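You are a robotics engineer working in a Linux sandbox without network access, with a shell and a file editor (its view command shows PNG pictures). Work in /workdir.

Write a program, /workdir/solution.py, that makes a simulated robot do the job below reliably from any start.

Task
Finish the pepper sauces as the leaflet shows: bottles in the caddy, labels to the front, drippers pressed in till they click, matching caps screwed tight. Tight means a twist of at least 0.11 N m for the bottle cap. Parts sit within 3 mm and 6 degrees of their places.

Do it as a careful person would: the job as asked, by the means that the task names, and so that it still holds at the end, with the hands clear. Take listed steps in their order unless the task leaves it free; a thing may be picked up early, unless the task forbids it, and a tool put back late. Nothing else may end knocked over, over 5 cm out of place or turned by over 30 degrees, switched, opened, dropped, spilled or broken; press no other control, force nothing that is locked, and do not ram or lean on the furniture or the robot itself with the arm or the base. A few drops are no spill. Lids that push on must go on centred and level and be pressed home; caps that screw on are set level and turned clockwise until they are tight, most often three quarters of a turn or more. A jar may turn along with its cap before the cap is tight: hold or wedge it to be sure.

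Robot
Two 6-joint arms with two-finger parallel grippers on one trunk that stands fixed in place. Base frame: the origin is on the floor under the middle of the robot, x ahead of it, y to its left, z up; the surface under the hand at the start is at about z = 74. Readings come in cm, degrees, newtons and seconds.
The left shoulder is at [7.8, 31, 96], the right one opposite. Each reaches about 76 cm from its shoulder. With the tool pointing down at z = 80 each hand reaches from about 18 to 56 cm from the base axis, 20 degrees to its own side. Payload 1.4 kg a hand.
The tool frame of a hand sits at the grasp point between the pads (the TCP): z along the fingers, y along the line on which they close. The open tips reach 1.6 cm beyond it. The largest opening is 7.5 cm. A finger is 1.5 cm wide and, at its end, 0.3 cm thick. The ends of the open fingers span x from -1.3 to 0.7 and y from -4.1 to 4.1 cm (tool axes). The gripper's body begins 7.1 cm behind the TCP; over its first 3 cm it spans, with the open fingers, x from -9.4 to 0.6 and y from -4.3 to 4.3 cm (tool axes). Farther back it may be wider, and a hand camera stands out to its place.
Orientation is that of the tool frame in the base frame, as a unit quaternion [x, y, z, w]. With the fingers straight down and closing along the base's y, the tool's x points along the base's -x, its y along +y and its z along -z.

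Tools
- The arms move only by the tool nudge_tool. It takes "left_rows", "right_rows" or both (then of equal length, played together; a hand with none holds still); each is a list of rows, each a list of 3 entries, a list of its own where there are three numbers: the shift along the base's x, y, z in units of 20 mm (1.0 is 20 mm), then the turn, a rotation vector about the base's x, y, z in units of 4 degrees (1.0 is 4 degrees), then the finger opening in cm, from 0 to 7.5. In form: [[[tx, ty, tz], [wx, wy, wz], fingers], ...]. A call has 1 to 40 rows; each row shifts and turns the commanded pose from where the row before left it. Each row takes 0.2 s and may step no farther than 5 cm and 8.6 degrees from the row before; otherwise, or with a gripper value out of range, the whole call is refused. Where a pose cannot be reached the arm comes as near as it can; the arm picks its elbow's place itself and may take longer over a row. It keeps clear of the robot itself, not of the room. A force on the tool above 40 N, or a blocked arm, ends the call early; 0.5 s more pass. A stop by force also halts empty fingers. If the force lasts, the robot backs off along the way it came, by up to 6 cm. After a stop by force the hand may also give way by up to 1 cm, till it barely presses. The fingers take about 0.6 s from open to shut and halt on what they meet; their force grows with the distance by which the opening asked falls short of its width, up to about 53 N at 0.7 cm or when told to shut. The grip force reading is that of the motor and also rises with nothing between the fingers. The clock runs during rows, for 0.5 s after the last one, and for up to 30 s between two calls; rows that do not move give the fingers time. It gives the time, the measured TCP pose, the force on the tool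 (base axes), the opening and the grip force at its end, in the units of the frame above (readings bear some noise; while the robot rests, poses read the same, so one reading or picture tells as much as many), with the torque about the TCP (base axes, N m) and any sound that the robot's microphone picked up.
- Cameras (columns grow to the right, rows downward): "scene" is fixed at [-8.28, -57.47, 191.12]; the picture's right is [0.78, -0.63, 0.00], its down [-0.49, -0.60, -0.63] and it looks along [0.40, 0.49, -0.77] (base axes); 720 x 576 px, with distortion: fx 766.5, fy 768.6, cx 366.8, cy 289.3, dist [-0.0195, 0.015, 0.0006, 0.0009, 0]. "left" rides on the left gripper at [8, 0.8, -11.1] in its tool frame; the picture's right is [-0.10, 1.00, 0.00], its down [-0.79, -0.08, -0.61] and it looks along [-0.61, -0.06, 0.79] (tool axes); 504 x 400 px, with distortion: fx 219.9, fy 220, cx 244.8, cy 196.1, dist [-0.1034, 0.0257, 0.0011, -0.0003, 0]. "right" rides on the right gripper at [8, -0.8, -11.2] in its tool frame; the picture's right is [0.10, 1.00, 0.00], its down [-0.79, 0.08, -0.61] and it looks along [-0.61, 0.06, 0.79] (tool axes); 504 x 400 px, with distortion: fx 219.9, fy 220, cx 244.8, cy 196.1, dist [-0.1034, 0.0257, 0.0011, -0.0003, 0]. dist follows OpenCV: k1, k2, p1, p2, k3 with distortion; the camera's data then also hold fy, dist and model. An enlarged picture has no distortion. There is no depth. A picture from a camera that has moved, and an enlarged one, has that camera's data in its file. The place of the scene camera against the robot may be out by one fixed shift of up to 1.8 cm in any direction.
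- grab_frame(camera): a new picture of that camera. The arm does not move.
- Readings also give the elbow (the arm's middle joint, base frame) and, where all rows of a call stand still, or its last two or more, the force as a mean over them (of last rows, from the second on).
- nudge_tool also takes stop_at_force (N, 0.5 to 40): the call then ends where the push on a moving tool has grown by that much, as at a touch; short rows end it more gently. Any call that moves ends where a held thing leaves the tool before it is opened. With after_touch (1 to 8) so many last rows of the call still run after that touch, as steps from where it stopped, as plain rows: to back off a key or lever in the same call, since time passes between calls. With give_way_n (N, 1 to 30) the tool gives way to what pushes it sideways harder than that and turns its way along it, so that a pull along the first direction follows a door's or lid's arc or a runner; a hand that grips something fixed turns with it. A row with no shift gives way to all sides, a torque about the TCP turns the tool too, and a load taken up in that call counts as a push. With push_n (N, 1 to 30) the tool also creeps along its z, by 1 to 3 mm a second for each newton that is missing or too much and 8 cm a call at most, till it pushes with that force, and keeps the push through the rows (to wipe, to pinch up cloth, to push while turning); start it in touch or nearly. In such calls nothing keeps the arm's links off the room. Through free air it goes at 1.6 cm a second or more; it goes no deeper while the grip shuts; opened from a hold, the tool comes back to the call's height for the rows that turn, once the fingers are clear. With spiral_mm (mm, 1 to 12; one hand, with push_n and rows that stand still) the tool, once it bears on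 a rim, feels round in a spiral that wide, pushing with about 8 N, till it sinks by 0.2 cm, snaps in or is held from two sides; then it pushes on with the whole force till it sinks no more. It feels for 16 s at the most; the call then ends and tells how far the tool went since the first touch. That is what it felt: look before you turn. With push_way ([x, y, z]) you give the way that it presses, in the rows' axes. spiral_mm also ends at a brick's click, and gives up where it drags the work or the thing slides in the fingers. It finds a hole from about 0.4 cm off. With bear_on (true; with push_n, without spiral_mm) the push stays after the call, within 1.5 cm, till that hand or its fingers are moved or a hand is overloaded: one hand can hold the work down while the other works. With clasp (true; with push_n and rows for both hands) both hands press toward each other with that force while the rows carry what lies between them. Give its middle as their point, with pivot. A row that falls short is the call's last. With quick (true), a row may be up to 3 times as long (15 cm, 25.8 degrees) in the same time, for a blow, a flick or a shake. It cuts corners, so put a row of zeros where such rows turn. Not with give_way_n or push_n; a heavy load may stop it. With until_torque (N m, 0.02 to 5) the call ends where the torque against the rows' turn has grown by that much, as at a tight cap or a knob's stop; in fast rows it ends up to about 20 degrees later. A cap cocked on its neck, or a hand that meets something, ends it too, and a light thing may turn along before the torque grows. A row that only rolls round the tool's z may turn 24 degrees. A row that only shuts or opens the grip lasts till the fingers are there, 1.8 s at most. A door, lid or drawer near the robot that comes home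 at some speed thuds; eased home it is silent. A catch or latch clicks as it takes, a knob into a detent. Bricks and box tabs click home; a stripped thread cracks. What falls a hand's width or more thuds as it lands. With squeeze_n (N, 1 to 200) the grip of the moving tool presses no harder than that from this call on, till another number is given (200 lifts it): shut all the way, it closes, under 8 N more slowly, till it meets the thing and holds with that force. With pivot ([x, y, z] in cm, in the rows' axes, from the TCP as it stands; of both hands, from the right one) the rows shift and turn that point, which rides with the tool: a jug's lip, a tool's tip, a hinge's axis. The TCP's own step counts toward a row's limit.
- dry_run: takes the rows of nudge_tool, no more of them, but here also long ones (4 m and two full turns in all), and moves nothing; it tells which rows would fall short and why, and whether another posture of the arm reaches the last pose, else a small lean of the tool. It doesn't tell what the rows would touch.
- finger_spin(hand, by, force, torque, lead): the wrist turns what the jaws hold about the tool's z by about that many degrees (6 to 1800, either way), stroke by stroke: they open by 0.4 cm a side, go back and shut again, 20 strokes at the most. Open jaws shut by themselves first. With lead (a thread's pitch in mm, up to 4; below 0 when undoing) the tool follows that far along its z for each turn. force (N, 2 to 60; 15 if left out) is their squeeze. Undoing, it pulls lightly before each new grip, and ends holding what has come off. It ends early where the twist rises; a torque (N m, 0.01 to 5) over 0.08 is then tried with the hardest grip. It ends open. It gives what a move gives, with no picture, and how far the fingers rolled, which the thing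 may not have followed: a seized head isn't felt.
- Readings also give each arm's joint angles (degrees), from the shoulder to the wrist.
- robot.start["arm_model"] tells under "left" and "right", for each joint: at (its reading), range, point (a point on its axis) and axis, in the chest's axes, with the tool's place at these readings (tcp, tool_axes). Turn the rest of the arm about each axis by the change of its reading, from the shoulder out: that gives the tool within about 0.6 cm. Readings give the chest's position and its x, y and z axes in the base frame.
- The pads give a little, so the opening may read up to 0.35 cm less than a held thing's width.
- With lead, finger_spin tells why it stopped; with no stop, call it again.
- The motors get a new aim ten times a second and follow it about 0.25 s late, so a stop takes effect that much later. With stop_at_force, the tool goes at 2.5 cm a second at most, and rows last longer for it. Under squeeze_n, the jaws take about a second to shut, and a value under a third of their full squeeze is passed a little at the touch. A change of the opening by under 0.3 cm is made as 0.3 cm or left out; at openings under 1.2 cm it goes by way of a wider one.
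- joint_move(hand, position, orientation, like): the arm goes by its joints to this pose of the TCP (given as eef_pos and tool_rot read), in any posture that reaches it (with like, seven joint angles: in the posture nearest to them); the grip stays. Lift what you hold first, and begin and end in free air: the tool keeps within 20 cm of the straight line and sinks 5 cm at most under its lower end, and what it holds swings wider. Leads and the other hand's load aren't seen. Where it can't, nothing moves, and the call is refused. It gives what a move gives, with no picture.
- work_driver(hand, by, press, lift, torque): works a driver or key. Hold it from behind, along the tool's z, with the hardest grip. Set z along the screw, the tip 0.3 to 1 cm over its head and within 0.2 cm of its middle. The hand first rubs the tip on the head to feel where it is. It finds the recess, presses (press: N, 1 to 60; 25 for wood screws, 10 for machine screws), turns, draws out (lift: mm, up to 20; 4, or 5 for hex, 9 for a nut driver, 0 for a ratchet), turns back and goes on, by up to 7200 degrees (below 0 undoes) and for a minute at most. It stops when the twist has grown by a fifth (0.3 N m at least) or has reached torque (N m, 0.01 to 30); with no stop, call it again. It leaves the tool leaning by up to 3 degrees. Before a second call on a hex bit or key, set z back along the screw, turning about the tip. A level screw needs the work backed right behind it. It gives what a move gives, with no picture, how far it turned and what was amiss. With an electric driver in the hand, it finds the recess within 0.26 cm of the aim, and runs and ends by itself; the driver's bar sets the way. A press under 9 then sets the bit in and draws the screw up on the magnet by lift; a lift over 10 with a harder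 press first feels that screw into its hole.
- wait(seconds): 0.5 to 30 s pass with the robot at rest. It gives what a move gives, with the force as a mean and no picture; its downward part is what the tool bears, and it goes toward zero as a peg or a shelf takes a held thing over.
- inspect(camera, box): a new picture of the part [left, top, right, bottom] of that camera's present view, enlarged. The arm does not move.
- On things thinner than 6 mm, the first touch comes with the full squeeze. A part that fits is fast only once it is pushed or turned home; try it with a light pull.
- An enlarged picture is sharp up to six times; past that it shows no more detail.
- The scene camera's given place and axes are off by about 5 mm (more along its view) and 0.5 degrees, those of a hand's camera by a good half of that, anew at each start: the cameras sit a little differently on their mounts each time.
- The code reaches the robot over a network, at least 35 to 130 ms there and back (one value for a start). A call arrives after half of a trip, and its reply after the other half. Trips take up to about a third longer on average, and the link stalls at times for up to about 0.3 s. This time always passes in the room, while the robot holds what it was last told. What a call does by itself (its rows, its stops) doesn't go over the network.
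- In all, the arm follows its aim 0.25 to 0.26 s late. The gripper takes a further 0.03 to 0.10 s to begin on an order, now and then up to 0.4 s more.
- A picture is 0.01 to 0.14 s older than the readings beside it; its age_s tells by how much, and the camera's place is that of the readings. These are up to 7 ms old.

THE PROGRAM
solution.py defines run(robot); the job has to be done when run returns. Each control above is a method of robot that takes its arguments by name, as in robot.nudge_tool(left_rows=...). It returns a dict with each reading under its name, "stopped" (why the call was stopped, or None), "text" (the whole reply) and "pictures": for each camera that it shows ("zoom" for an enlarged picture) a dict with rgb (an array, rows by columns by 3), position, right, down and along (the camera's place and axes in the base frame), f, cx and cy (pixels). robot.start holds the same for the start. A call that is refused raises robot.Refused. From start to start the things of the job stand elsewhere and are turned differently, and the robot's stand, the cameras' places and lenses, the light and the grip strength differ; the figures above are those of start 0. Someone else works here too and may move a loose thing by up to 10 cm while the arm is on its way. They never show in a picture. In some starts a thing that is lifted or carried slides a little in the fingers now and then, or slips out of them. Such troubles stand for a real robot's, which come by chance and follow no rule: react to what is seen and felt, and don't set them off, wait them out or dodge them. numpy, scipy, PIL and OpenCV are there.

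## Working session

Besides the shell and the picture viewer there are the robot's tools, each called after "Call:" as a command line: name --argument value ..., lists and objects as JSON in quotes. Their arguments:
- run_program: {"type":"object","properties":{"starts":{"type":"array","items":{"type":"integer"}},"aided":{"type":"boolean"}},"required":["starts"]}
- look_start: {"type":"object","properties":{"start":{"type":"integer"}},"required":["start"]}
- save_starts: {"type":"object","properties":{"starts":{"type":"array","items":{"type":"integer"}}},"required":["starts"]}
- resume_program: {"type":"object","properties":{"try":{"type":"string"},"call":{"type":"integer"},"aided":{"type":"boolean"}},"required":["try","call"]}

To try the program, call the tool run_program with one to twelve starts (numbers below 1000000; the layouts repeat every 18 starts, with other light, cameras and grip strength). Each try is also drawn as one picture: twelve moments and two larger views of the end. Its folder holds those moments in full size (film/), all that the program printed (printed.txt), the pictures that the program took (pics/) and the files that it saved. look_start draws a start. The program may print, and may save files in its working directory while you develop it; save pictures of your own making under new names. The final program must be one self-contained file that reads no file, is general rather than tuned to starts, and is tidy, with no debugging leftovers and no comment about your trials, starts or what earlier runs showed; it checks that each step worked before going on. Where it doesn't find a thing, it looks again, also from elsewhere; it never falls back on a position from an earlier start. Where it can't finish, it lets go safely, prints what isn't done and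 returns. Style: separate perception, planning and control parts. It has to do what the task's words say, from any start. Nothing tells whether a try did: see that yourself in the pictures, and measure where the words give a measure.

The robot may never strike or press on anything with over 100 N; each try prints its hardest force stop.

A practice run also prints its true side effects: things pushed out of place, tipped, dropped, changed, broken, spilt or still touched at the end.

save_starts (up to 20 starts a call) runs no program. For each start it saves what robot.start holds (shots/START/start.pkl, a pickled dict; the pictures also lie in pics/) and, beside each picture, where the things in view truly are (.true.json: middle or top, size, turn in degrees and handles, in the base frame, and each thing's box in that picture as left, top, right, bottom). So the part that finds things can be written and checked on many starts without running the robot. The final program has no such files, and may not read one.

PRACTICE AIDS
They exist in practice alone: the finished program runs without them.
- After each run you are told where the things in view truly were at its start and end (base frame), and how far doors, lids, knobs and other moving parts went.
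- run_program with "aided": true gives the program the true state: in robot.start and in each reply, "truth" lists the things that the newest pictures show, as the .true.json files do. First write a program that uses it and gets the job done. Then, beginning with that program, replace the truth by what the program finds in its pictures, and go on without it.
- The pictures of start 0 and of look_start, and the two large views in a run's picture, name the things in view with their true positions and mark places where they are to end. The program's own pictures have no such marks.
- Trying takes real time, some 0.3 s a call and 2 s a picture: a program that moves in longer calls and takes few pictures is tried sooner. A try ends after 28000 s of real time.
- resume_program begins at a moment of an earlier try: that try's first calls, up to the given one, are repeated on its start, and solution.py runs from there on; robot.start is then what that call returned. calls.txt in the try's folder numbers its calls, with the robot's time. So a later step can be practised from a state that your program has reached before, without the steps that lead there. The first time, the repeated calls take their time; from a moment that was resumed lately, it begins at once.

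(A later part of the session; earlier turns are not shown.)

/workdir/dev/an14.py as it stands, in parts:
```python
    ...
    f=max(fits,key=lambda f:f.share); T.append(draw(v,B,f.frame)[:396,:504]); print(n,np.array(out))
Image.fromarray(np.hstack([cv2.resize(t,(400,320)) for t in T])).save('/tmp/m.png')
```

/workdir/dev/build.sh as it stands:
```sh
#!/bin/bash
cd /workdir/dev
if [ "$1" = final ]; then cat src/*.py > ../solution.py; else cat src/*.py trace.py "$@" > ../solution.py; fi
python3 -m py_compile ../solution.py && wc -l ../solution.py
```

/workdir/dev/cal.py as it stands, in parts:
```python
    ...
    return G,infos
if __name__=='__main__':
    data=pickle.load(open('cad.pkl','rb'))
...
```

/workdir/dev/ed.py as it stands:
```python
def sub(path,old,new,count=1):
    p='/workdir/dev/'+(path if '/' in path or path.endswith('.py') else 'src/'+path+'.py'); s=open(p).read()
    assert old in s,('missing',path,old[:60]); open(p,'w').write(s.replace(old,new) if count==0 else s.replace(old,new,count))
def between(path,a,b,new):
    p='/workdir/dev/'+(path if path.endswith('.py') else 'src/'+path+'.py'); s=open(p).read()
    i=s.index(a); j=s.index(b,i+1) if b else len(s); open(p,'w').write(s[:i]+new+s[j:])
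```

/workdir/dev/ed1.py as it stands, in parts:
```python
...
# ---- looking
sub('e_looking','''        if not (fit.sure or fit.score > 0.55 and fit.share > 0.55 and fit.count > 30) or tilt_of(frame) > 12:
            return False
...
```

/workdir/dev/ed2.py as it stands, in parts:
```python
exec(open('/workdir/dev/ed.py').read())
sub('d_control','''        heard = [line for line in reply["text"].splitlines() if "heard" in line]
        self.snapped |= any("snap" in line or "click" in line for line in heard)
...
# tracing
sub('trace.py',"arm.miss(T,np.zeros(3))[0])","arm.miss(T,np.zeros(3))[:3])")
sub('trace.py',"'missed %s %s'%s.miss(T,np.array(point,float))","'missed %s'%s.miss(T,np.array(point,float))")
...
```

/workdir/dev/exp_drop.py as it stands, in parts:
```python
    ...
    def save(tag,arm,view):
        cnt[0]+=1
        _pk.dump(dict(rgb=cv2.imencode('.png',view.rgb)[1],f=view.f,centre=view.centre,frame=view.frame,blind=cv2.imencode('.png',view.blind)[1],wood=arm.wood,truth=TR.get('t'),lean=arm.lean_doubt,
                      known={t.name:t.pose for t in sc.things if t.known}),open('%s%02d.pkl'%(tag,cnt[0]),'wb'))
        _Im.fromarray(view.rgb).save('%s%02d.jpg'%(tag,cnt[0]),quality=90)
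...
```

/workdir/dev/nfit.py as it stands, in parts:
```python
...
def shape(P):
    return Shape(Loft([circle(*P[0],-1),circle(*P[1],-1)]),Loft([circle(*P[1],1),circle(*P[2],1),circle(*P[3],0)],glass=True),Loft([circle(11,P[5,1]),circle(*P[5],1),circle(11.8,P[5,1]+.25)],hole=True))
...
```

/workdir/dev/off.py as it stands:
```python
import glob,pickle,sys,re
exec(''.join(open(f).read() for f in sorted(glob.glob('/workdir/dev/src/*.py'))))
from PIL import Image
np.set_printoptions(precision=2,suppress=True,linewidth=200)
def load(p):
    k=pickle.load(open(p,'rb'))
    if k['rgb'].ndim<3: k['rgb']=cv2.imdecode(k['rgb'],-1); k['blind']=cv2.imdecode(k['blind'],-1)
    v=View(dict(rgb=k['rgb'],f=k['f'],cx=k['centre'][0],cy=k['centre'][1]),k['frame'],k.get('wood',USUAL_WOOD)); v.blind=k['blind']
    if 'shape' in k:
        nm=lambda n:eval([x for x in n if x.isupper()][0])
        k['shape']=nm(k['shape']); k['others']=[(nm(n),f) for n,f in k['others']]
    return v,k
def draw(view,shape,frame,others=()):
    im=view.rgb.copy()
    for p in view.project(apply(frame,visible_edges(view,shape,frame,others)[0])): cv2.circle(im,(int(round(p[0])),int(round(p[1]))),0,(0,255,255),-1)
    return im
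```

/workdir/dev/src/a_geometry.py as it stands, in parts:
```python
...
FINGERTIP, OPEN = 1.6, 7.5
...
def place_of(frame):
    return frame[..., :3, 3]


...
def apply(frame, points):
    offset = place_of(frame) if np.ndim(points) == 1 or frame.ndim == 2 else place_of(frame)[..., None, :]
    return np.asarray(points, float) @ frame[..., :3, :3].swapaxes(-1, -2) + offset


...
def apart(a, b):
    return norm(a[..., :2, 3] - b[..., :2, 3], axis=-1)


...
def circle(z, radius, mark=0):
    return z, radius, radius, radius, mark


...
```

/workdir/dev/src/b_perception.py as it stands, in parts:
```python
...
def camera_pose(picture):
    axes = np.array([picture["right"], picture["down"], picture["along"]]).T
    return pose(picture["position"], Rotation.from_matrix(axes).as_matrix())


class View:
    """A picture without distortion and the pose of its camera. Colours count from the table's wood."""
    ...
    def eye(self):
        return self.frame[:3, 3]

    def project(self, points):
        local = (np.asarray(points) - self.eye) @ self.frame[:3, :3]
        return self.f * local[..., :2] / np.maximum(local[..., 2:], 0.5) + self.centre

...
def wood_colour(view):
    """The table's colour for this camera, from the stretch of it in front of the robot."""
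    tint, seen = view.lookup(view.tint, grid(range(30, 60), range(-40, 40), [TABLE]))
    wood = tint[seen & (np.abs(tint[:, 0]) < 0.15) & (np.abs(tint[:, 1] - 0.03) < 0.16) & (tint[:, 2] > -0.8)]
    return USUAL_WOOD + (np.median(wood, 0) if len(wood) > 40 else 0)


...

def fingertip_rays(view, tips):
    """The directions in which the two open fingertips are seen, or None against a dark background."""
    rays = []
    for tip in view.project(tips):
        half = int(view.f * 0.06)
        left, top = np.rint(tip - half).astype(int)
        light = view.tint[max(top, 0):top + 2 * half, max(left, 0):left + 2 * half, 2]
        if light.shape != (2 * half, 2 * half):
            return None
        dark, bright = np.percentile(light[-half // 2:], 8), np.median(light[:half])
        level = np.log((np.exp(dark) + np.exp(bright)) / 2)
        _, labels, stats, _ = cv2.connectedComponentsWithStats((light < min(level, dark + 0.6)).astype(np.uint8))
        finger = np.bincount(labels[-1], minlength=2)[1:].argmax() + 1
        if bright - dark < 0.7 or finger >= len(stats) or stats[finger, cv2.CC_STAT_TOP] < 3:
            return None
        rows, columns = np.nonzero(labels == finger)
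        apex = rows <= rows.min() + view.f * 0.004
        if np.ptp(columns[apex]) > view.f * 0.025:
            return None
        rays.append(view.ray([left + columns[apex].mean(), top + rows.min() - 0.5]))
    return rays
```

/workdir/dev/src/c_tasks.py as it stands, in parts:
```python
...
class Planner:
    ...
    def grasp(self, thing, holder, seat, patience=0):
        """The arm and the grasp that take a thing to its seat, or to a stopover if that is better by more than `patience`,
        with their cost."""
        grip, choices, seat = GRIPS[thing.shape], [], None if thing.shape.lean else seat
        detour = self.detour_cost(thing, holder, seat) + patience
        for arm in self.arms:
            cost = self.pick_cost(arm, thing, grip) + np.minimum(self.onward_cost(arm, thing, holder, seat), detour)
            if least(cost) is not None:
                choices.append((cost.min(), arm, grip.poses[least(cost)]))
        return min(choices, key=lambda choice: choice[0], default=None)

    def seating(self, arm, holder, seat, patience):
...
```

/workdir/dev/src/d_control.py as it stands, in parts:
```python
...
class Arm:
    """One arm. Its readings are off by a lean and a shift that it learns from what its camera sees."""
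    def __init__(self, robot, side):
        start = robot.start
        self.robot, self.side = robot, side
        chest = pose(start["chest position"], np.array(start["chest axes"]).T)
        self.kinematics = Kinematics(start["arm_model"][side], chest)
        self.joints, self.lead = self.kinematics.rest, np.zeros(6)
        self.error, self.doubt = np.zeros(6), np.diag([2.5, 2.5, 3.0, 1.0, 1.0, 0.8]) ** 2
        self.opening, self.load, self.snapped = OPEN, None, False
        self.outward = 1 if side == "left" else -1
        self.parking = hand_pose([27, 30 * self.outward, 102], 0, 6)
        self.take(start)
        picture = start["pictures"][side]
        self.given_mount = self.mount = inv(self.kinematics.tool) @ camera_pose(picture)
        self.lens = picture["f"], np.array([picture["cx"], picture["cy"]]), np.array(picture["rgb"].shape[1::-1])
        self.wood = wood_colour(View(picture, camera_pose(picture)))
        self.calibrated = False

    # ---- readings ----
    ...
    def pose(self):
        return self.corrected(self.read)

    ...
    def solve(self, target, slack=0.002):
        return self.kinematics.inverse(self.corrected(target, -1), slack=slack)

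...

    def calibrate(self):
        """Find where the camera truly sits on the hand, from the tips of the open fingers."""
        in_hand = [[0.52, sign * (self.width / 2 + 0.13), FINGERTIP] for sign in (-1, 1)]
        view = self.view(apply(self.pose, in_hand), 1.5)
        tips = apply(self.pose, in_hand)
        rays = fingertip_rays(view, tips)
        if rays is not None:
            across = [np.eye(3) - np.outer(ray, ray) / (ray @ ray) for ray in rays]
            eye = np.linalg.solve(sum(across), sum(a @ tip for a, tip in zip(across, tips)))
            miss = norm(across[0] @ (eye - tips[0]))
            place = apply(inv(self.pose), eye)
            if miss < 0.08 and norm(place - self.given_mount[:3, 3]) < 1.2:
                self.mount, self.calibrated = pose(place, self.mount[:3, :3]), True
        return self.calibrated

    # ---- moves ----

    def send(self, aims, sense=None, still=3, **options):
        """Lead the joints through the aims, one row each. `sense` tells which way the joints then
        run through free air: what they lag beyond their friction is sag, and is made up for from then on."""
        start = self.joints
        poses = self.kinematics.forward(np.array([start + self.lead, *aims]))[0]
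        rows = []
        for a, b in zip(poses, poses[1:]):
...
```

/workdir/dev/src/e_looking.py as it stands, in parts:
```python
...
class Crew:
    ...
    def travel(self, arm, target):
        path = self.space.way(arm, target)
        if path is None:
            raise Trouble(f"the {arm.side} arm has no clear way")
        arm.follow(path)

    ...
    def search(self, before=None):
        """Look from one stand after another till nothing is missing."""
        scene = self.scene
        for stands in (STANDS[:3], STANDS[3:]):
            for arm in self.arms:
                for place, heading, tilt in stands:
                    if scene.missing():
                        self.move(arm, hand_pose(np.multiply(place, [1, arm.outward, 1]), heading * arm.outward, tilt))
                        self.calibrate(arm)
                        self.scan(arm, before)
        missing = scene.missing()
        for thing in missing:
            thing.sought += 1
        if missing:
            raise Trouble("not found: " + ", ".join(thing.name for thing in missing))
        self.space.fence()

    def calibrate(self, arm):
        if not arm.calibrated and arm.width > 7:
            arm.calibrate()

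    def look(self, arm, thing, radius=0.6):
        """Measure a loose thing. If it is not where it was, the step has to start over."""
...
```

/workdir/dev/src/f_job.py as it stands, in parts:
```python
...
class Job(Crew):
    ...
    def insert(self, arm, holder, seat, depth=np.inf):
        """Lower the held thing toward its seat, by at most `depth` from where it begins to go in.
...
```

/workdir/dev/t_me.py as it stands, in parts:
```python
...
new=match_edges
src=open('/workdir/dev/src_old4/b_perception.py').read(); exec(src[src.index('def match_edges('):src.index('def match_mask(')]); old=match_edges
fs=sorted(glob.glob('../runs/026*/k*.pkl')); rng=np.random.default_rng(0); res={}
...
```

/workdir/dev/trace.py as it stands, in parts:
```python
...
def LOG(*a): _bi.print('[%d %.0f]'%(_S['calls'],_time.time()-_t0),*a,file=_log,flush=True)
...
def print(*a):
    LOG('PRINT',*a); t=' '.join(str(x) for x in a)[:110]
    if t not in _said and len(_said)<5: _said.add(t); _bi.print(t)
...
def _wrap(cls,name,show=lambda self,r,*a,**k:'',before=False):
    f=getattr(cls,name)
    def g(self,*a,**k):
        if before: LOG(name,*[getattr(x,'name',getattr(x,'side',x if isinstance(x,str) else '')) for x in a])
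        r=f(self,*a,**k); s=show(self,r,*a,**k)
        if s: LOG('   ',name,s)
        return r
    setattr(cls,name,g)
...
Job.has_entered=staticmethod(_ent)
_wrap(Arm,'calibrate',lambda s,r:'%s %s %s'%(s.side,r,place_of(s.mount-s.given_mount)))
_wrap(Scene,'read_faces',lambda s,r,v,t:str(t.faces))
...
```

```bash
cd /workdir; for d in runs/037* runs/040*; do echo "$(basename $d): $(grep -i 'calibrate' $d/log.txt | sed 's/ *calibrate//; s/ \[0\. 0\. 0\.\]//;s/ [0-9]*\]/]/' | tr '\n' '|' | tr -s ' '| cut -c1-250)"; done; ls runs/040_start149/pics | head -12; head -20 runs/040_start149/calls.txt | cut -c1-150
```

```text
037_start132: [3] left True [-0.18 -0.1 0.01]|[4] right True [-0.26 -0.02 0.49]|
037_start133: [3] left True [-0.35 -0.06 0.12]|[4] right True [-0.06 0.11 0.18]|
037_start134: [3] left True [-0.17 0.07 -0.27]|[4] right True [0.04 0.14 0.14]|
037_start135: [3] left False|[4] right True [-0.07 0.3 0.29]|[6] left False|[19] left True [-0.42 0.2 0.65]|
037_start136: [3] left False|[4] right True [-0.16 0.09 0.09]|[6] left False|[23] left True [-0.19 -0.43 0.22]|
037_start137: [3] left False|[4] right False|[6] left False|[23] left False|[28] left False|[31] left True [-0. -0.13 0.37]|[37] right True [0.18 0.13 0.64]|
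037_start138: [3] left True [ 0.25 0.21 -0.01]|[4] right False|[34] right True [-0.44 0. 0.57]|
037_start139: [3] left False|[4] right True [-0.44 0.09 0.24]|[6] left True [-0.02 0.04 0.66]|
037_start140: [3] left True [ 0.05 0.04 -0.22]|[4] right True [-0.41 0.13 0.41]|
037_start141: [3] left False|[4] right True [-0.23 0.09 0.32]|[6] left False|[25] left False|[28] left False|[31] left True [-0.24 0.04 0.11]|
037_start142: [3] left False|[4] right True [ 0.11 -0.11 0.04]|[6] left False|[19] left True [ 0.11 -0.05 0.28]|
037_start143: [3] left True [0.07 0.22 0.16]|[4] right True [-0.41 0.09 0.68]|
040_start144: [3] left True [ 0.33 0.18 -0.35]|[4] right True [-0.48 0.06 0.77]|
040_start145: [3] left True [ 0.2 -0.32 0.03]|[4] right True [-0.35 0.02 0.09]|
040_start146: [3] left False|[4] right True [-0.2 0.02 0.4 ]|[6] left False|[23] left True [-0.33 0.1 0.46]|
040_start147: [3] left True [0.19 0. 0.11]|[4] right True [-0.39 -0.18 0.59]|
040_start148: [3] left False|[4] right True [ 0.1 -0.03 0.15]|[6] left False|[21] left False|[26] left False|[33] left True [-0.45 -0.13 0.46]|
040_start149: [3] left True [-0.19 -0.41 0.34]|[4] right False|[33] right False|[36] right False|[39] right False|[42] right False|[45] right False|[147] right False|[656] right False|[681] right False|[702] right False|
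040_start150: [3] left True [-0.77 -0.28 0.62]|[4] right True [-0.27 -0.23 0.34]|
040_start151: [3] left True [-0.15 -0.1 0.23]|[4] right True [-0.21 0.24 0.27]|
040_start152: [3] left True [-0.31 -0.13 0.23]|[4] right True [-0.17 0.03 0.05]|
040_start153: [3] left False|[4] right True [-0.27 -0.06 0.31]|[6] left False|[18] left True [ 0.2 -0.03 0.18]|
040_start154: [3] left False|[4] right True [-0.19 -0.16 0.3 ]|[6] left False|[23] left True [-0.37 -0.07 0.28]|
040_start155: [3] left False|[4] right True [-0.55 0.11 0.1 ]|[6] left False|[23] left False|[28] left False|[31] left False|[34] left True [-0.31 0.05 0.15]|
000_left.json
000_left.png
000_right.json
000_right.png
000_scene.json
000_scene.png
004_zoom.json
004_zoom.png
005_zoom.json
005_zoom.png
007_zoom.json
007_zoom.png
1 2.9 s nudge_tool
2 5.7 s nudge_tool
3 5.8 s inspect
4 6.0 s inspect
5 7.4 s nudge_tool
6 7.5 s inspect
7 7.7 s inspect
8 9.7 s inspect
9 10.7 s inspect
10 12.2 s inspect
11 13.8 s inspect
12 14.3 s inspect
13 14.8 s inspect
14 15.4 s inspect
15 15.9 s inspect
16 16.3 s inspect
17 16.8 s inspect
18 17.2 s inspect
19 17.7 s inspect
20 18.1 s inspect
```

```bash
cd /workdir/dev; ls ../runs/040_start148/pics | head -80 | grep png | tr '\n' ' '; cat ../runs/040_start149/pics/005_zoom.json | head -c 900; echo; cat ../runs/040_start149/pics/000_right.json | head -c 900; grep -n "calibr" -B1 -A1 ../runs/040_start148/log.txt | cut -c1-170 | head -30
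```

```text
000_left.png 000_right.png 000_scene.png 004_zoom.png 005_zoom.png 007_zoom.png 008_zoom.png 009_zoom.png 010_zoom.png 011_zoom.png 012_zoom.png 014_zoom.png 015_zoom.png 016_zoom.png 017_zoom.png 018_zoom.png 019_zoom.png 020_zoom.png 021_zoom.png 024_zoom.png 025_zoom.png 026_zoom.png 027_zoom.png 029_zoom.png 030_zoom.png 033_zoom.png 034_zoom.png 035_zoom.png 037_zoom.png 038_zoom.png 041_zoom.png 043_zoom.png 047_zoom.png 050_zoom.png 052_zoom.png 055_zoom.png 057_zoom.png 060_zoom.png 064_zoom.png 067_zoom.png {"position": [17.77, -30.76, 112.32], "right": [-0.0931, 0.9955, -0.0123], "down": [0.717, 0.0756, 0.693], "along": [0.6909, 0.0558, -0.7209], "f": 679.5, "cx": 252.1, "cy": 286.9, "age_s": 0.099}
{"position": [25.9, -21.05, 108.02], "right": [-0.1041, 0.9946, 0.0085], "down": [0.787, 0.0772, 0.6121], "along": [0.6081, 0.0704, -0.7908], "f": 219.9, "cx": 244.8, "cy": 196.1, "fy": 220.0, "dist": [-0.1034, 0.0257, 0.0011, -0.0003, 0], "model": "radial", "age_s": 0.112}3-[2 5]     travel r [ 27. -30. 102.] h0 t6 miss [ 0.23  0.03 -0.21]
4:[3 6]     calibrate left False [0. 0. 0.]
5:[4 6]     calibrate right True [ 0.1  -0.03  0.15]
6-[5 7]     travel l [ 27.  30. 102.] h0 t6 miss [-0.09  0.    0.02]
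7:[6 8]     calibrate left False [0. 0. 0.]
8-[8 18]   v1 examine l caddy r8.0 sc 0.97 sh 0.86 n 312 at [27.48  3.14 73.33] moved [-0.24  0.17 -0.67] yaw 82.6 tilt 2.1 err [0. 0. 0. 0. 0. 0.]
--
24-[20 47]     travel l [ 30.  14. 102.] h0 t18 miss [0.02 0.14 0.32]
25:[21 48]     calibrate left False [0. 0. 0.]
26-[23 50]   v13 examine l green cap r5.0 sc 0.99 sh 0.98 n 145 at [ 37.61 -29.85  74.5 ] moved [-0.51  0.94  0.5 ] yaw 0.0 tilt 0.3 err [-0.5 -1.9 -0.1 -0.   0.   0.4]
--
28-[25 54]     travel l [ 30.  30. 102.] h0 t28 miss [ 0.16 -0.24 -0.19]
29:[26 55]     calibrate left False [0. 0. 0.]
30-[28 56]     travel r [ 27. -30. 102.] h0 t6 miss [0.04 0.03 0.27]
--
34-[32 63]     travel l [38.7 20.2 94.1] h-17 t15 miss [-0.16  0.25  0.11]
35:[33 63]     calibrate left True [-0.45 -0.13  0.46]
36-[34 65]   v17 examine l green bottle r3.0 sc 0.95 sh 0.96 n 184 at [42.75 19.28 73.43] moved [ 0.35  0.22 -0.26] yaw 1.6 tilt 0.5 err [-0.5 -1.8  1.7  0.   0.   0.3]
```

```bash
cd /workdir/dev; ./build.sh >/dev/null; cat src/*.py > /tmp/sol.py; cat > cal2.py <<'E'
import sys,json,glob,os,pickle; sys.path.insert(0,'/tmp')
from sol import *
from PIL import Image
np.set_printoptions(precision=2,suppress=True,linewidth=200)
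def pic(p):
    d=json.load(open(p)); d['rgb']=np.array(Image.open(p[:-4]+'png').convert('RGB')); return d
NOM={'left':([8,0.8,-11.1],[-0.10,1,0],[-0.79,-0.08,-0.61],[-0.61,-0.06,0.79]),'right':([8,-0.8,-11.2],[0.10,1,0],[-0.79,0.08,-0.61],[-0.61,0.06,0.79])}
out=[]
for d in sorted(glob.glob('../runs/03[67]*')+glob.glob('../runs/040*')):
    js=sorted(glob.glob(d+'/pics/*zoom.json'))
    if len(js)<2: continue
    ref={s:json.load(open(js[i])) for i,s in enumerate(('left','right'))}
    for p in js:
        j=json.load(open(p))
        for s in ref:
            if abs(j['f']-ref[s]['f'])<6 and abs(j['cx']-ref[s]['cx'])<25 and abs(j['cy']-ref[s]['cy'])<25 and (j['position'][1]>0 or s=='right') and abs(j['cx']-ref[s]['cx'])<abs(j['cx']-ref['left' if s=='right' else 'right']['cx']):
                out.append((os.path.basename(d),s,p))
pickle.dump(out,open('/tmp/calpics.pkl','wb')); print(len(out))
for o in out:
    if o[0][-3:] in('148','149'): print(o)
E
python3 cal2.py
```

```text
117
('040_start148', 'left', '../runs/040_start148/pics/004_zoom.json')
('040_start148', 'right', '../runs/040_start148/pics/005_zoom.json')
('040_start148', 'left', '../runs/040_start148/pics/007_zoom.json')
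('040_start148', 'left', '../runs/040_start148/pics/024_zoom.json')
('040_start148', 'left', '../runs/040_start148/pics/029_zoom.json')
('040_start148', 'left', '../runs/040_start148/pics/037_zoom.json')
('040_start149', 'left', '../runs/040_start149/pics/004_zoom.json')
('040_start149', 'right', '../runs/040_start149/pics/005_zoom.json')
('040_start149', 'right', '../runs/040_start149/pics/040_zoom.json')
('040_start149', 'right', '../runs/040_start149/pics/044_zoom.json')
('040_start149', 'right', '../runs/040_start149/pics/047_zoom.json')
('040_start149', 'right', '../runs/040_start149/pics/051_zoom.json')
('040_start149', 'right', '../runs/040_start149/pics/054_zoom.json')
('040_start149', 'right', '../runs/040_start149/pics/178_zoom.json')
('040_start149', 'right', '../runs/040_start149/pics/714_zoom.json')
('040_start149', 'right', '../runs/040_start149/pics/740_zoom.json')
('040_start149', 'right', '../runs/040_start149/pics/762_zoom.json')
```

```bash
cd /workdir/dev; cat > cal3.py <<'E'
import sys,json,glob,os,pickle; sys.path.insert(0,'/tmp')
from sol import *
from PIL import Image
np.set_printoptions(precision=2,suppress=True,linewidth=200)
def pic(p):
    d=json.load(open(p)); d['rgb']=np.array(Image.open(p[:-4]+'png').convert('RGB')); return d
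st=pickle.load(open(sorted(glob.glob('../shots/*/start.pkl'))[0],'rb'))
class R: start=st
MOUNT={s:Arm(R,s).given_mount for s in('left','right')}
def load(o):
    d,s,p=o; P=pic(p); w=pic(os.path.dirname(p)+'/000_%s.json'%s)
    v=View(P,MOUNT[s],wood_colour(View(w,camera_pose(w))))
    tips=np.array([[0.52,sg*(7.5/2+0.13),FINGERTIP] for sg in(-1,1)])
    return v,tips
if __name__=='__main__':
  tiles=[]
  for o in pickle.load(open('/tmp/calpics.pkl','rb')):
    v,tips=load(o); rays=fingertip_rays(v,tips); txt='none'
    im=v.rgb.copy()
    if rays is not None:
        ac=[np.eye(3)-np.outer(r,r)/(r@r) for r in rays]; eye=np.linalg.solve(sum(ac),sum(a@t for a,t in zip(ac,tips)))
        txt='%s miss %.3f'%(eye-v.eye,norm(ac[0]@(eye-tips[0])))
        for r in rays: cv2.circle(im,tuple(np.rint(v.project(v.eye+r*10)).astype(int).tolist()),2,(255,0,255),-1)
    if o[0][-3:] in sys.argv[1:]:
        print(o[0],o[1],o[2][-13:-10],txt)
        for t in v.project(tips): cv2.circle(im,tuple(np.rint(t).astype(int).tolist()),2,(0,255,255),-1)
        cv2.putText(im,o[0][-3:]+o[1][0]+o[2][-13:-10],(4,14),0,0.5,(255,255,255),1); tiles.append(cv2.resize(im,(500,int(500*im.shape[0]/im.shape[1])))[:150])
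  while len(tiles)%3: tiles.append(tiles[0]*0)
  h=min(t.shape[0] for t in tiles)
  Image.fromarray(np.vstack([np.hstack([t[:h] for t in tiles[i:i+3]]) for i in range(0,len(tiles),3)])).save('/tmp/m.png')
E
python3 cal3.py 148 149 150
```

```text
040_start148 left 004 none
040_start148 right 005 [ 0.05 -0.07  0.2 ] miss 0.004
040_start148 left 007 none
040_start148 left 024 [-0.87  0.33  1.12] miss 0.091
040_start148 left 029 none
040_start148 left 037 [-0.46 -0.13  0.47] miss 0.006
040_start149 left 004 [-0.28 -0.27  0.31] miss 0.010
040_start149 right 005 [-0.8   0.01  0.93] miss 0.003
040_start149 right 040 [-0.8   0.01  0.92] miss 0.003
040_start149 right 044 [-0.81  0.02  0.93] miss 0.012
040_start149 right 047 [-0.81  0.02  0.93] miss 0.012
040_start149 right 051 [-0.81  0.02  0.93] miss 0.012
040_start149 right 054 [-0.79  0.01  0.91] miss 0.003
040_start149 right 178 [-0.79  0.01  0.9 ] miss 0.003
040_start149 right 714 [-1.04  0.02  0.86] miss 0.218
040_start149 right 740 none
040_start149 right 762 none
040_start150 left 004 [-0.72 -0.22  0.57] miss 0.005
040_start150 right 005 [-0.31 -0.26  0.32] miss 0.016
```

View /tmp/m.png

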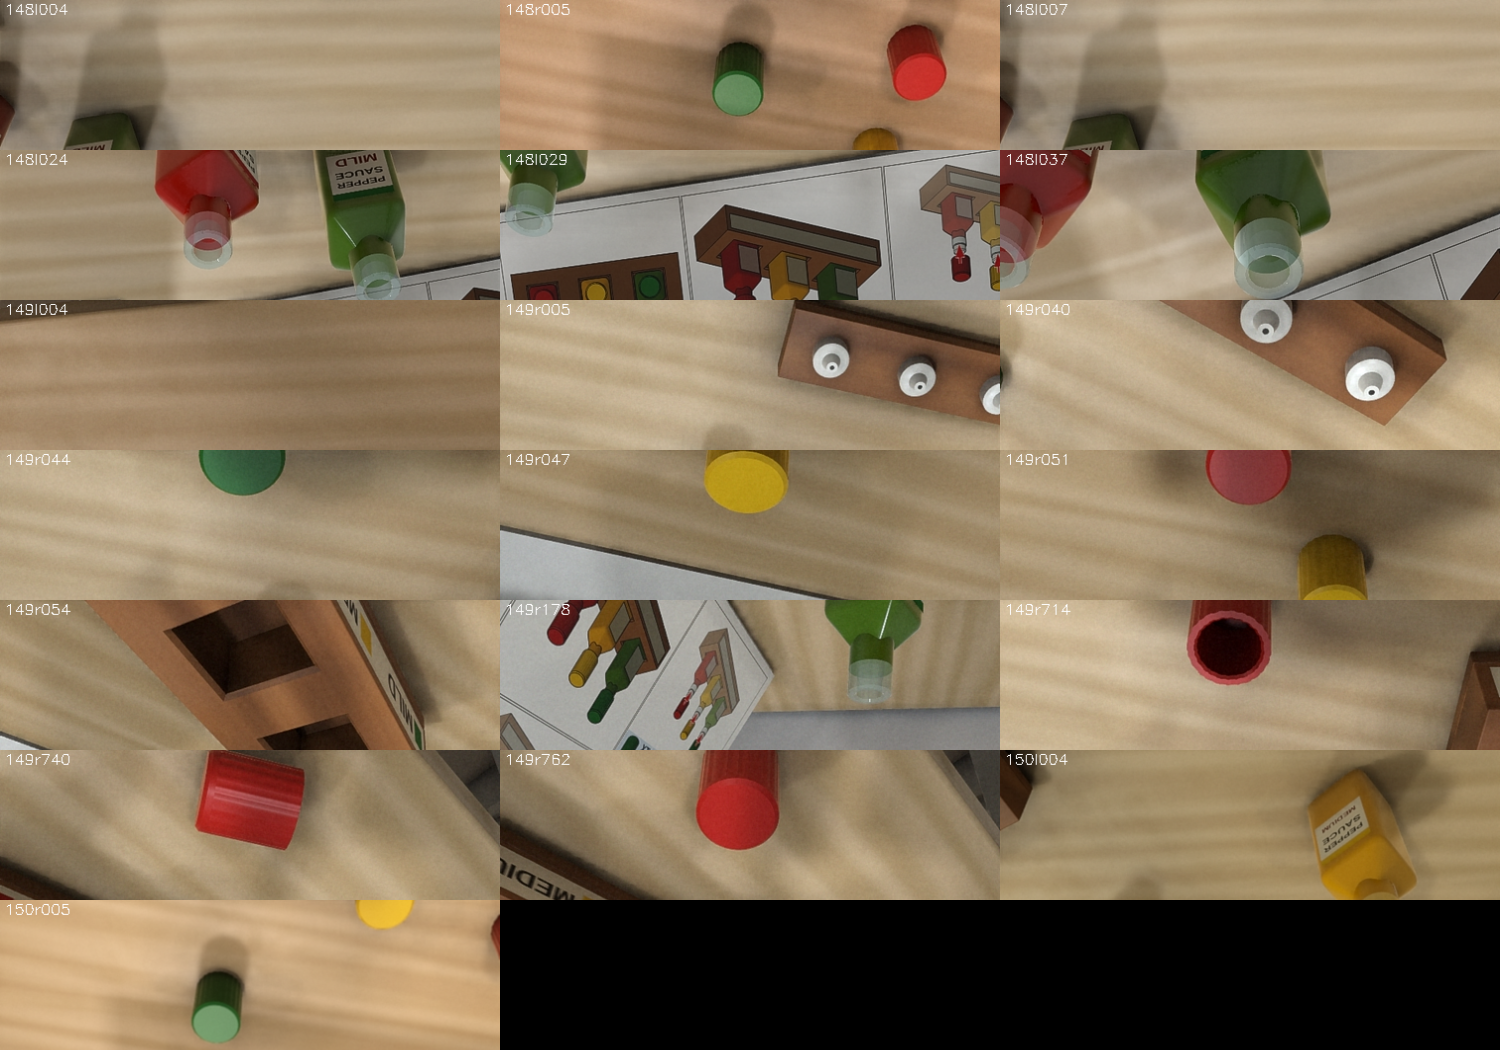

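```bash
cd /workdir/dev; sed -i 's/))\[:150\])/))[-190:])/' cal3.py; python3 cal3.py 148 155 >/dev/null; grep -n "close dripper held\|close green cap held\|close red cap held\|close yellow cap held\|bottle held" ../runs/040_start148/log.txt | sed 's/moved.*local/local/' | cut -c1-120 | awk 'NR%3==0' | head -40
```

```text
97:[83 224]   v34 close yellow bottle held True sh 0.96 n 168 local [ 1.86 -0.41  6.27]
128:[122 314]   v45 close red bottle held True sh 0.91 n 164 local [ 1.84 -0.28  6.34]
141:[135 369]   v51 close red bottle held True sh 0.96 n 170 local [ 1.87 -0.23  6.33]
172:[167 447]   v62 close green bottle held True sh 0.99 n 169 local [ 3.07 -0.26  6.11]
185:[181 485]   v68 close green bottle held True sh 0.98 n 138 local [ 3.17 -0.26  6.06]
218:[222 630]   v81 close dripper held True sh 0.95 n 161 local [0.1  0.04 2.1 ]
228:[235 654]   v87 close dripper held True sh 0.94 n 164 local [0.11 0.04 2.09]
260:[279 791]   v100 close dripper held True sh 0.98 n 168 local [-0.01  0.03  2.03]
270:[295 820]   v106 close dripper held True sh 1.00 n 208 local [-0.01  0.03  2.02]
367:[382 1053]   v160 close dripper held True sh 0.91 n 142 local [ 0.43 -0.21  1.4 ]
419:[446 1198]   v187 close dripper held True sh 0.90 n 239 local [ 0.04 -0.24  1.74]
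430:[456 1221]   v193 close dripper held True sh 0.90 n 204 local [ 0.05 -0.24  1.73]
442:[482 1260]   v199 close dripper held True sh 0.92 n 217 local [ 0.03 -0.24  1.76]
454:[513 1302]   v205 close dripper held True sh 0.92 n 209 local [ 0.05 -0.24  1.73]
471:[531 1336]   v212 close dripper held True sh 0.92 n 204 local [ 0.04 -0.24  1.74]
481:[552 1367]   v218 close dripper held True sh 0.91 n 206 local [ 0.04 -0.23  1.75]
492:[570 1401]   v224 close dripper held True sh 0.89 n 235 local [ 0.04 -0.23  1.74]
502:[583 1423]   v230 close dripper held True sh 0.91 n 222 local [ 0.04 -0.24  1.75]
518:[600 1458]   v237 close dripper held True sh 0.91 n 215 local [ 0.05 -0.23  1.75]
529:[618 1492]   v243 close dripper held True sh 0.94 n 219 local [ 0.03 -0.24  1.76]
540:[642 1529]   v249 close dripper held True sh 0.92 n 207 local [ 0.04 -0.24  1.75]
561:[683 1610]   v256 close dripper held True sh 0.96 n 218 local [ 0.11 -0.23  2.22]
572:[703 1638]   v262 close dripper held True sh 0.95 n 248 local [ 0.1  -0.24  2.24]
592:[739 1716]   v269 close dripper held True sh 0.96 n 236 local [ 0.12 -0.23  2.25]
613:[779 1798]   v276 close dripper held True sh 0.97 n 210 local [ 0.2  -0.24  2.25]
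623:[792 1820]   v282 close dripper held True sh 0.95 n 268 local [ 0.21 -0.23  2.23]
643:[825 1890]   v289 close dripper held True sh 0.96 n 248 local [ 0.29 -0.23  2.26]
664:[862 1966]   v296 close dripper held True sh 0.97 n 234 local [ 0.36 -0.22  2.26]
685:[899 2043]   v303 close dripper held True sh 0.97 n 233 local [ 0.37 -0.22  2.28]
695:[912 2064]   v309 close dripper held True sh 0.92 n 257 local [ 0.35 -0.22  2.3 ]
```

View /tmp/m.png

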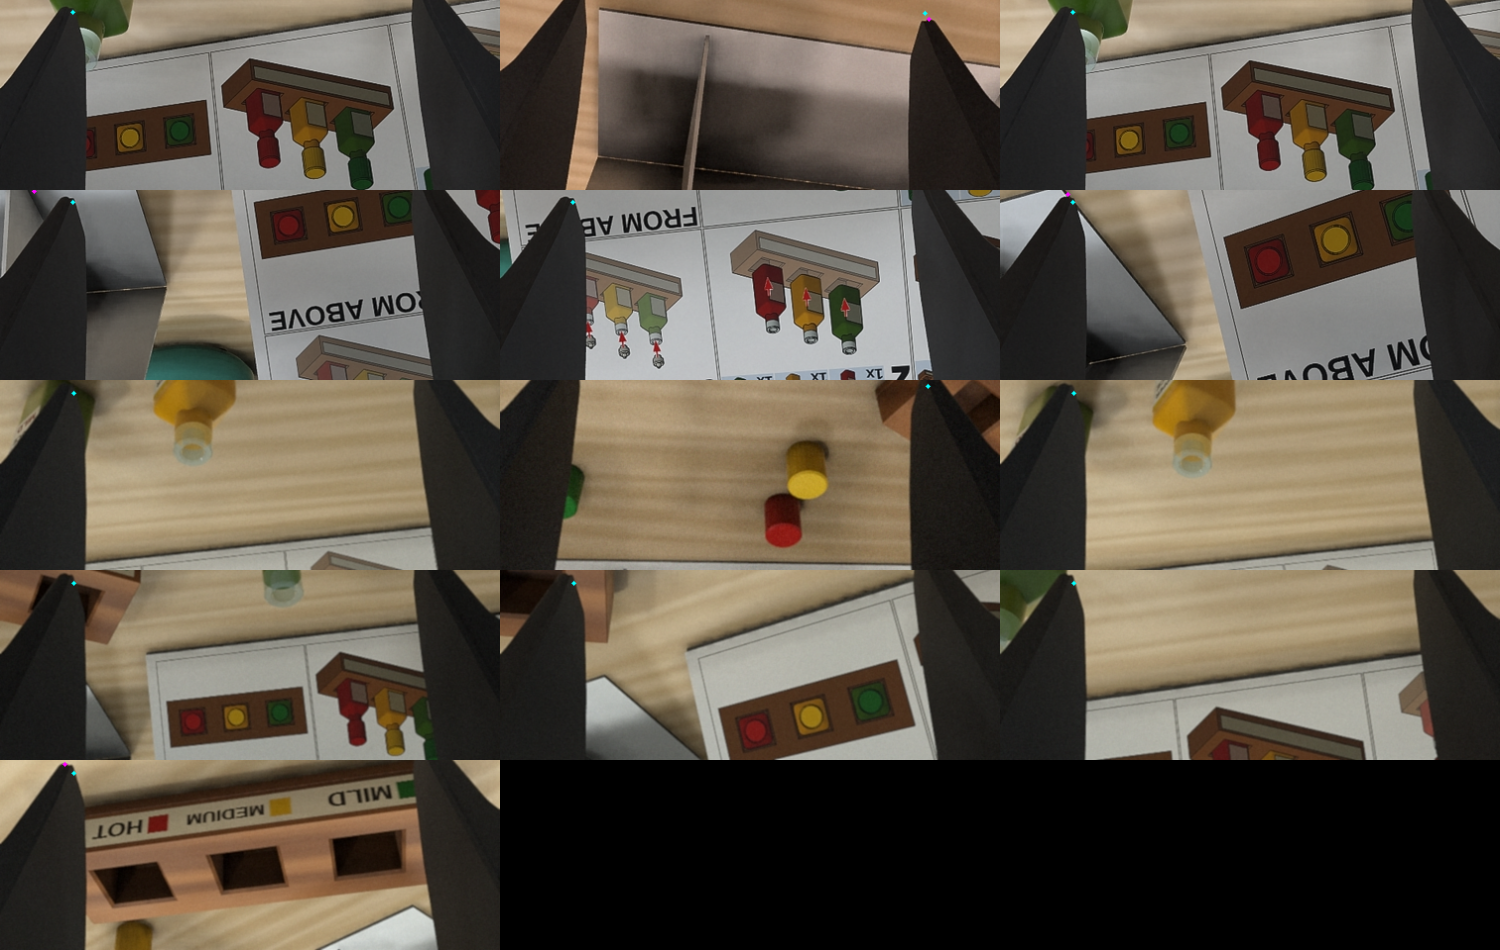

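```bash
cd /workdir/dev; cp -r src src_old12; cat > /tmp/e.py <<'E'
exec(open('/workdir/dev/ed.py').read())
between('b_perception','def fingertip_rays(view, tips):',None,'''def fingertip_ray(view, tip):
    """The direction in which the open fingertip that is due at a point is seen, or None against a dark background."""
    half = int(view.f * 0.07)
    left, top = np.rint(view.project(tip) - half).astype(int)
    light = view.tint[max(top, 0):top + 2 * half, max(left, 0):left + 2 * half, 2]
    if light.shape != (2 * half, 2 * half):
        return None
    dark, bright = np.percentile(light[-half // 2:], 8), np.median(light[:half])
    level = np.log((np.exp(dark) + np.exp(bright)) / 2)
    _, labels, stats, _ = cv2.connectedComponentsWithStats((light < min(level, dark + 0.6)).astype(np.uint8))
    finger = np.bincount(labels[-1], minlength=2)[1:].argmax() + 1
    if bright - dark < 0.7 or finger >= len(stats) or stats[finger, cv2.CC_STAT_TOP] < 3:
        return None
    rows, columns = np.nonzero(labels == finger)
    apex = rows <= rows.min() + view.f * 0.004
    ray = view.ray([left + columns[apex].mean(), top + rows.min() - 0.5])
    return ray / norm(ray) if np.ptp(columns[apex]) < view.f * 0.025 else None


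def consensus(rays):
    """The mean of the two directions that agree best, and how far they differ; the only one, with no such proof."""
    pairs = [((a + b) / 2, norm(a - b)) for a, b in itertools.combinations(rays, 2)]
    return min(pairs, key=lambda pair: pair[1], default=(rays[0], np.inf))


def crossing(points, rays):
    """Where the lines through some points along some directions come nearest, and by how much they miss it."""
    across = [np.eye(3) - np.outer(ray, ray) / (ray @ ray) for ray in rays]
    middle = np.linalg.solve(sum(across), sum(matrix @ point for matrix, point in zip(across, points)))
    return middle, norm(across[0] @ (middle - points[0]))
''')
between('d_control','    def calibrate(self):','    # ---- moves ----','''    def calibrate(self):
        """Find where the camera truly sits on the hand, from the tips of the open fingers.
        A tip may blend into what lies behind it, so each has to be seen alike from two places."""
        if self.calibrated or self.width < OPEN - 0.1 or any(apart(self.pose, stand) < 2 for stand in self.stands):
            return
        self.stands.append(self.pose)
        tips = np.array([[0.52, sign * (OPEN / 2 + 0.13), FINGERTIP] for sign in (-1, 1)])
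        view = self.view(apply(self.pose, tips), 2)
        for sightings, tip in zip(self.sightings, apply(self.pose, tips)):
            ray = fingertip_ray(view, tip)
            sightings += [] if ray is None else [ray @ self.pose[:3, :3]]
        if all(self.sightings):
            rays, discord = zip(*map(consensus, self.sightings))
            place, miss = crossing(tips, rays)
            if miss < 0.08 and norm(place - place_of(self.given_mount)) < 2:
                self.mount, self.calibrated = pose(place, self.mount[:3, :3]), max(discord) < 0.003

''')
sub('d_control',"        self.calibrated = False\n","        self.calibrated, self.stands, self.sightings = False, [], ([], [])\n")
sub('e_looking','''    def calibrate(self, arm):
        if not arm.calibrated and arm.width > 7:
            arm.calibrate()

''','')
sub('e_looking','''        for arm in self.arms:
            self.travel(arm, arm.parking)
        for arm in self.arms:
            self.calibrate(arm)
''','''        for arm in self.arms:
            arm.calibrate()
            self.travel(arm, arm.parking)
        for arm in self.arms:
            arm.calibrate()
''')
sub('e_looking','self.calibrate(arm)','arm.calibrate()',0)
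sub('trace.py',"_wrap(Arm,'calibrate',lambda s,r:'%s %s %s'%(s.side,r,place_of(s.mount-s.given_mount)))","""_cal=Arm.calibrate
def _calib(s):
    n=len(s.stands); _cal(s)
    if len(s.stands)>n: LOG('    calibrate',s.side,s.calibrated,place_of(s.mount-s.given_mount),[len(x) for x in s.sightings],['%.4f'%consensus(x)[1] for x in s.sightings if x])
Arm.calibrate=_calib""")
E
python3 /tmp/e.py; cat src/*.py > /tmp/sol.py; cat > cal4.py <<'E'
from cal3 import *
import collections
G=collections.defaultdict(list)
for o in pickle.load(open('/tmp/calpics.pkl','rb')): G[o[:2]].append(o)
for k,os_ in G.items():
    if len(os_)<2: continue
    S=[[],[]]
    for o in os_:
        v,tips=load(o)
        for s,t in zip(S,tips):
            r=fingertip_ray(v,t)
            if r is not None: s.append(r)
    print(k[0][-3:],k[1][0],len(os_),[np.round([1000*norm(r-consensus(s)[0]) for r in s],1).tolist() for s in S])
E
python3 cal4.py; cat plan.py
```

```text
t10 l 3 [[0.8, 0.8, 74.3], [0.0, 0.0, 26.0]]
t13 l 3 [[0.1, 0.1, 47.2], [0.0, 0.0, 0.1]]
t15 l 3 [[1.4, 0.0, 0.0], [0.0]]
t27 l 3 [[0.9, 0.9], [0.0, 0.1, 0.0]]
rt4 l 4 [[27.0, 27.0], [0.3, 0.0, 0.5, 0.0]]
135 l 3 [[0.0], [0.0, 0.0, 0.0]]
135 r 3 [[1.1, 1.1], [0.0]]
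136 l 3 [[0.0], [0.0, 0.0, 0.5]]
137 l 5 [[9.3, 9.3, 47.3], [0.0, 0.0, 0.2, 0.3]]
137 r 2 [[0.0], [19.8, 19.8]]
138 r 2 [[0.8, 0.8], [0.0]]
139 l 2 [[4.2, 4.2], [0.0, 0.0]]
140 r 2 [[0.0], [0.0]]
141 l 5 [[0.2, 0.2, 55.0, 1.7], [0.0, 1.4, 0.0]]
142 l 3 [[0.0], [0.0, 0.3, 0.0]]
142 r 2 [[0.0], [0.0]]
143 r 2 [[0.0], [0.0]]
146 l 3 [[2.1, 2.1, 73.5], [0.0, 0.0, 0.3]]
148 l 5 [[57.8, 2.1, 2.1], [0.0, 0.0, 0.1, 20.2]]
149 r 10 [[1.4, 1.5, 0.0, 0.1, 0.0, 1.7, 1.5, 0.0], [0.1, 0.0, 0.2, 0.4, 0.0, 0.0, 0.8, 26.6, 1.4, 0.1]]
153 l 3 [[0.1, 1.4, 0.1], [0.0, 0.0, 0.0]]
154 l 3 [[31.8, 31.8], [0.0, 0.0, 1.5]]
155 l 6 [[9.2, 9.2], [0.0, 0.2, 0.5, 0.0, 0.3, 0.1]]
# offline: run the job's logic with a perfect arm and perfect perception
import sys,time,os
exec(open('/workdir/dev/off.py').read())
LAY=pickle.load(open('/workdir/dev/lay.pkl','rb'))
EDGE=pickle.load(open('/workdir/dev/edge.pkl','rb'))
LAY[11].append(dict(name='bottle cap',centre=[45,-32,75.7],yaw=0))
class Ref(Exception): pass
class Rob:
    Refused=Ref
    def __init__(s,n): s.start=pickle.load(open('/workdir/shots/%d/start.pkl'%n,'rb'))
def setj(a,j): a.joints=np.array(j); a.read=a.kinematics.forward(a.joints)[0]
def follow(a,path,free=True,**o):
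    setj(a,path[-1]); N['moves']+=1; N['rows']+=len(path); return True
def jog(a,step,free=True,**o): setj(a,a.joints+step); return True
def sweep(a,tools,idle=None,limit=np.inf):
    a.run(tools); tight=False
    if idle is not None: N['turn']+=4*len(tools); tight=N['turn']>720
    if tight: N['turn']=0
    return [len(tools)-1],[0.3*tight]
def grip(a,opening,squeeze=None):
    a.opening=a.width=float(opening)
    if opening==0: a.width=N['want']
    return a.width
Arm.follow,Arm.jog,Arm.sweep,Arm.grip=follow,jog,sweep,grip
def press(a,p): a.snapped=True; return True
def sink(a,d,p):
    for _ in range(4): setj(a,a.joints+a.dip(d/4,p))
Arm.press,Arm.sink=press,sink; Arm.push=lambda a,T:a.run(T)
class V: eye=np.zeros(3)
Arm.relax=lambda a:None; Arm.view=lambda a,*x:V; Arm.calibrate=lambda a:True
def measure(c,arm,thing,*a,**k):
    if thing.shape is BOTTLE and thing is N.get('fallen'): thing.faces[0]=1
    for r in c.scene.things:
        if r.seated and r.base is thing: r.local=r.seat
    return True
Crew.measure=measure; Crew.close_up=lambda *a,**k:True
def wrapf(cls,name,pre=None,post=None):
    f=getattr(cls,name)
    def g(s,*a,**k):
        if pre: pre(s,*a,**k)
        r=f(s,*a,**k)
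        if post: post(s,r,*a,**k)
        return r
    setattr(cls,name,g)
def pre_app(s,arm,thing,grip,grasp):
    N['want']=grip.width; T=thing.pose@grasp
    if thing.shape.lean: N['log'].append('[L%d]'%thing.shape.lean)
    N['log'].append('%s%s t%.0f w%.0f r%.0f'%(arm.side[0].upper(),''.join(w[0] for w in thing.name.split()),tilt_of(T),arm.kinematics.twist(T),arm.kinematics.distance(place_of(T))) if thing.shape is not DRIPPER else arm.side[0].upper()+'d t%.0f'%tilt_of(T))
wrapf(Job,'approach',pre_app)
def pre_down(s,*a):
    N['log'].append('DOWN')
    if N['log'].count('DOWN')>12: raise RuntimeError('loop')
wrapf(Job,'put_down',pre_down)
wrapf(Planner,'stopover',None,lambda s,r,*a:(r[0].lean or r[2]) and N['log'].append('L%d-%.0f'%(r[0].lean,r[2])))
if os.environ.get('V'):
    wrapf(Planner,'stopover',None,lambda s,r,arm,h=None,seat=None:_p('stop',arm.side,arm.load.name,'L%d'%r[0].lean,place_of(r[1]),yaw_of(r[1]),r[2]))
    wrapf(Planner,'grasp',None,lambda s,r,t,h,seat,*a:_p('grasp',t.name,place_of(t.pose),r and (r[0],r[1].side,tilt_of(t.pose@r[2])),[s.onward_cost(a,t,h,seat).ravel()[:8] for a in s.arms]))
    wrapf(Planner,'seating',None,lambda s,r,a,h,seat,p:_p('seating',a.side,r is not None,p,'at',place_of(h.pose)))
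wrapf(Job,'slide',None,lambda s,r,T:N['log'].append('SLIDE>%.0f,%.0f,%.0f s%.1f'%(*place_of(T)[:2],yaw_of(T),s.planner.strain(T)) if r else '-'))
def post_st(s,r,cap): N['want']=2.9; N['log'].append(r and '%s%.0ft%d'%(r[0].side[0],r[2][0]-r[2][-1],r[1]) or 'NOSTROKE')
wrapf(Planner,'stroke',None,post_st)
wrapf(Planner,'way_back',None,lambda s,r,A,T,tol,ig:tol==0.45 or N['log'].append(r and 'PUSH%s%d>%.2f'%(r[0].side[0],len(r[3]),misfit(s.scene.caddy.pose@r[3][-1],T)) or 'NOPUSH'))
def survey(c):
    sc=c.scene; L=N['lay']; g=lambda n:[t for t in L if n in t['name']]
    P=lambda t:upright(t['centre'],t['yaw'])
    sc.caddy.put(P(g('caddy')[0])); sc.caddy.faces[0]=1
    for col,t in zip(COLOURS,g('sauce bottle')): sc.bottles[col].put(P(t)); sc.bottles[col].faces[0]=1
    for col,t in zip(COLOURS,g('cap')): sc.caps[col].put(P(t))
    d=[t for t in L if t['name']=='dripper']; sc.rest.put(upright(np.mean([t['centre'] for t in d],0),d[0]['yaw']))
    c.space.taken=np.zeros((0,3))
    N['log'].append('s%.1f'%c.planner.strain(sc.caddy.pose)); sc.near_edge=min(min(apply(t.pose,t.shape.foot)[:,0].min() for t in sc.loose())-1,EDGE[n%18]+3)
    c.space.taken=c.space.occupied(); c.space.fence()
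    if os.environ.get('F'):
        r=np.random.default_rng(n); lies=[l for k in LIES for l in LIES[k][1:]]; lie=lies[int(os.environ['F']) if os.environ['F']!='r' else r.integers(len(lies))]
        th=[t for t in sc.things if t.shape is lie.kind][r.integers(3)]; th.forget(); th.shape=lie
        for _ in range(500):
            T=lie.resting([r.uniform(sc.near_edge+5,c.space.taken[:,0].max()-2),r.uniform(-25,25)],r.uniform(0,360))
            if sc.gap(lie,T[None])[0]>3: break
        th.put(T); N['log'].append('FALLEN %s L%d %.0f,%.0f y%.0f'%(th.name,lie.lean,*place_of(T)[:2],yaw_of(T))); N['fallen']=th
    for a in c.arms: c.travel(a,a.parking)
Crew.survey=survey
def lay(n):
    import copy
    L=copy.deepcopy(LAY[n%18])
    if n>=18:
        r=np.random.default_rng(n); b=[t for t in L if 'sauce bottle' in t['name']]
        cs=[t['centre'] for t in b]
        for t,k in zip(b,r.permutation(3)): t['yaw']=r.uniform(-180,180); t['centre']=cs[k]
    return L
for n in map(int,sys.argv[1:]):
    N=dict(moves=0,rows=0,turn=0,log=[],lay=lay(n)); t0=time.time(); msgs=[]
    _p=print; print=lambda *a:msgs.append(str(a[-1]))
    try: und=Job(Rob(n%18)).do()
    except Exception as e: und=[1]; msgs.append(repr(e))
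    print=_p
    print(n,'OK' if not und else 'FAIL %d'%len(und),'%.0fs'%(time.time()-t0),'|'.join(k if c==1 else '%s*%d'%(k,c) for k,c in((k,len(list(g))) for k,g in itertools.groupby(N['log']))),sorted(set(msgs)),flush=True)
```

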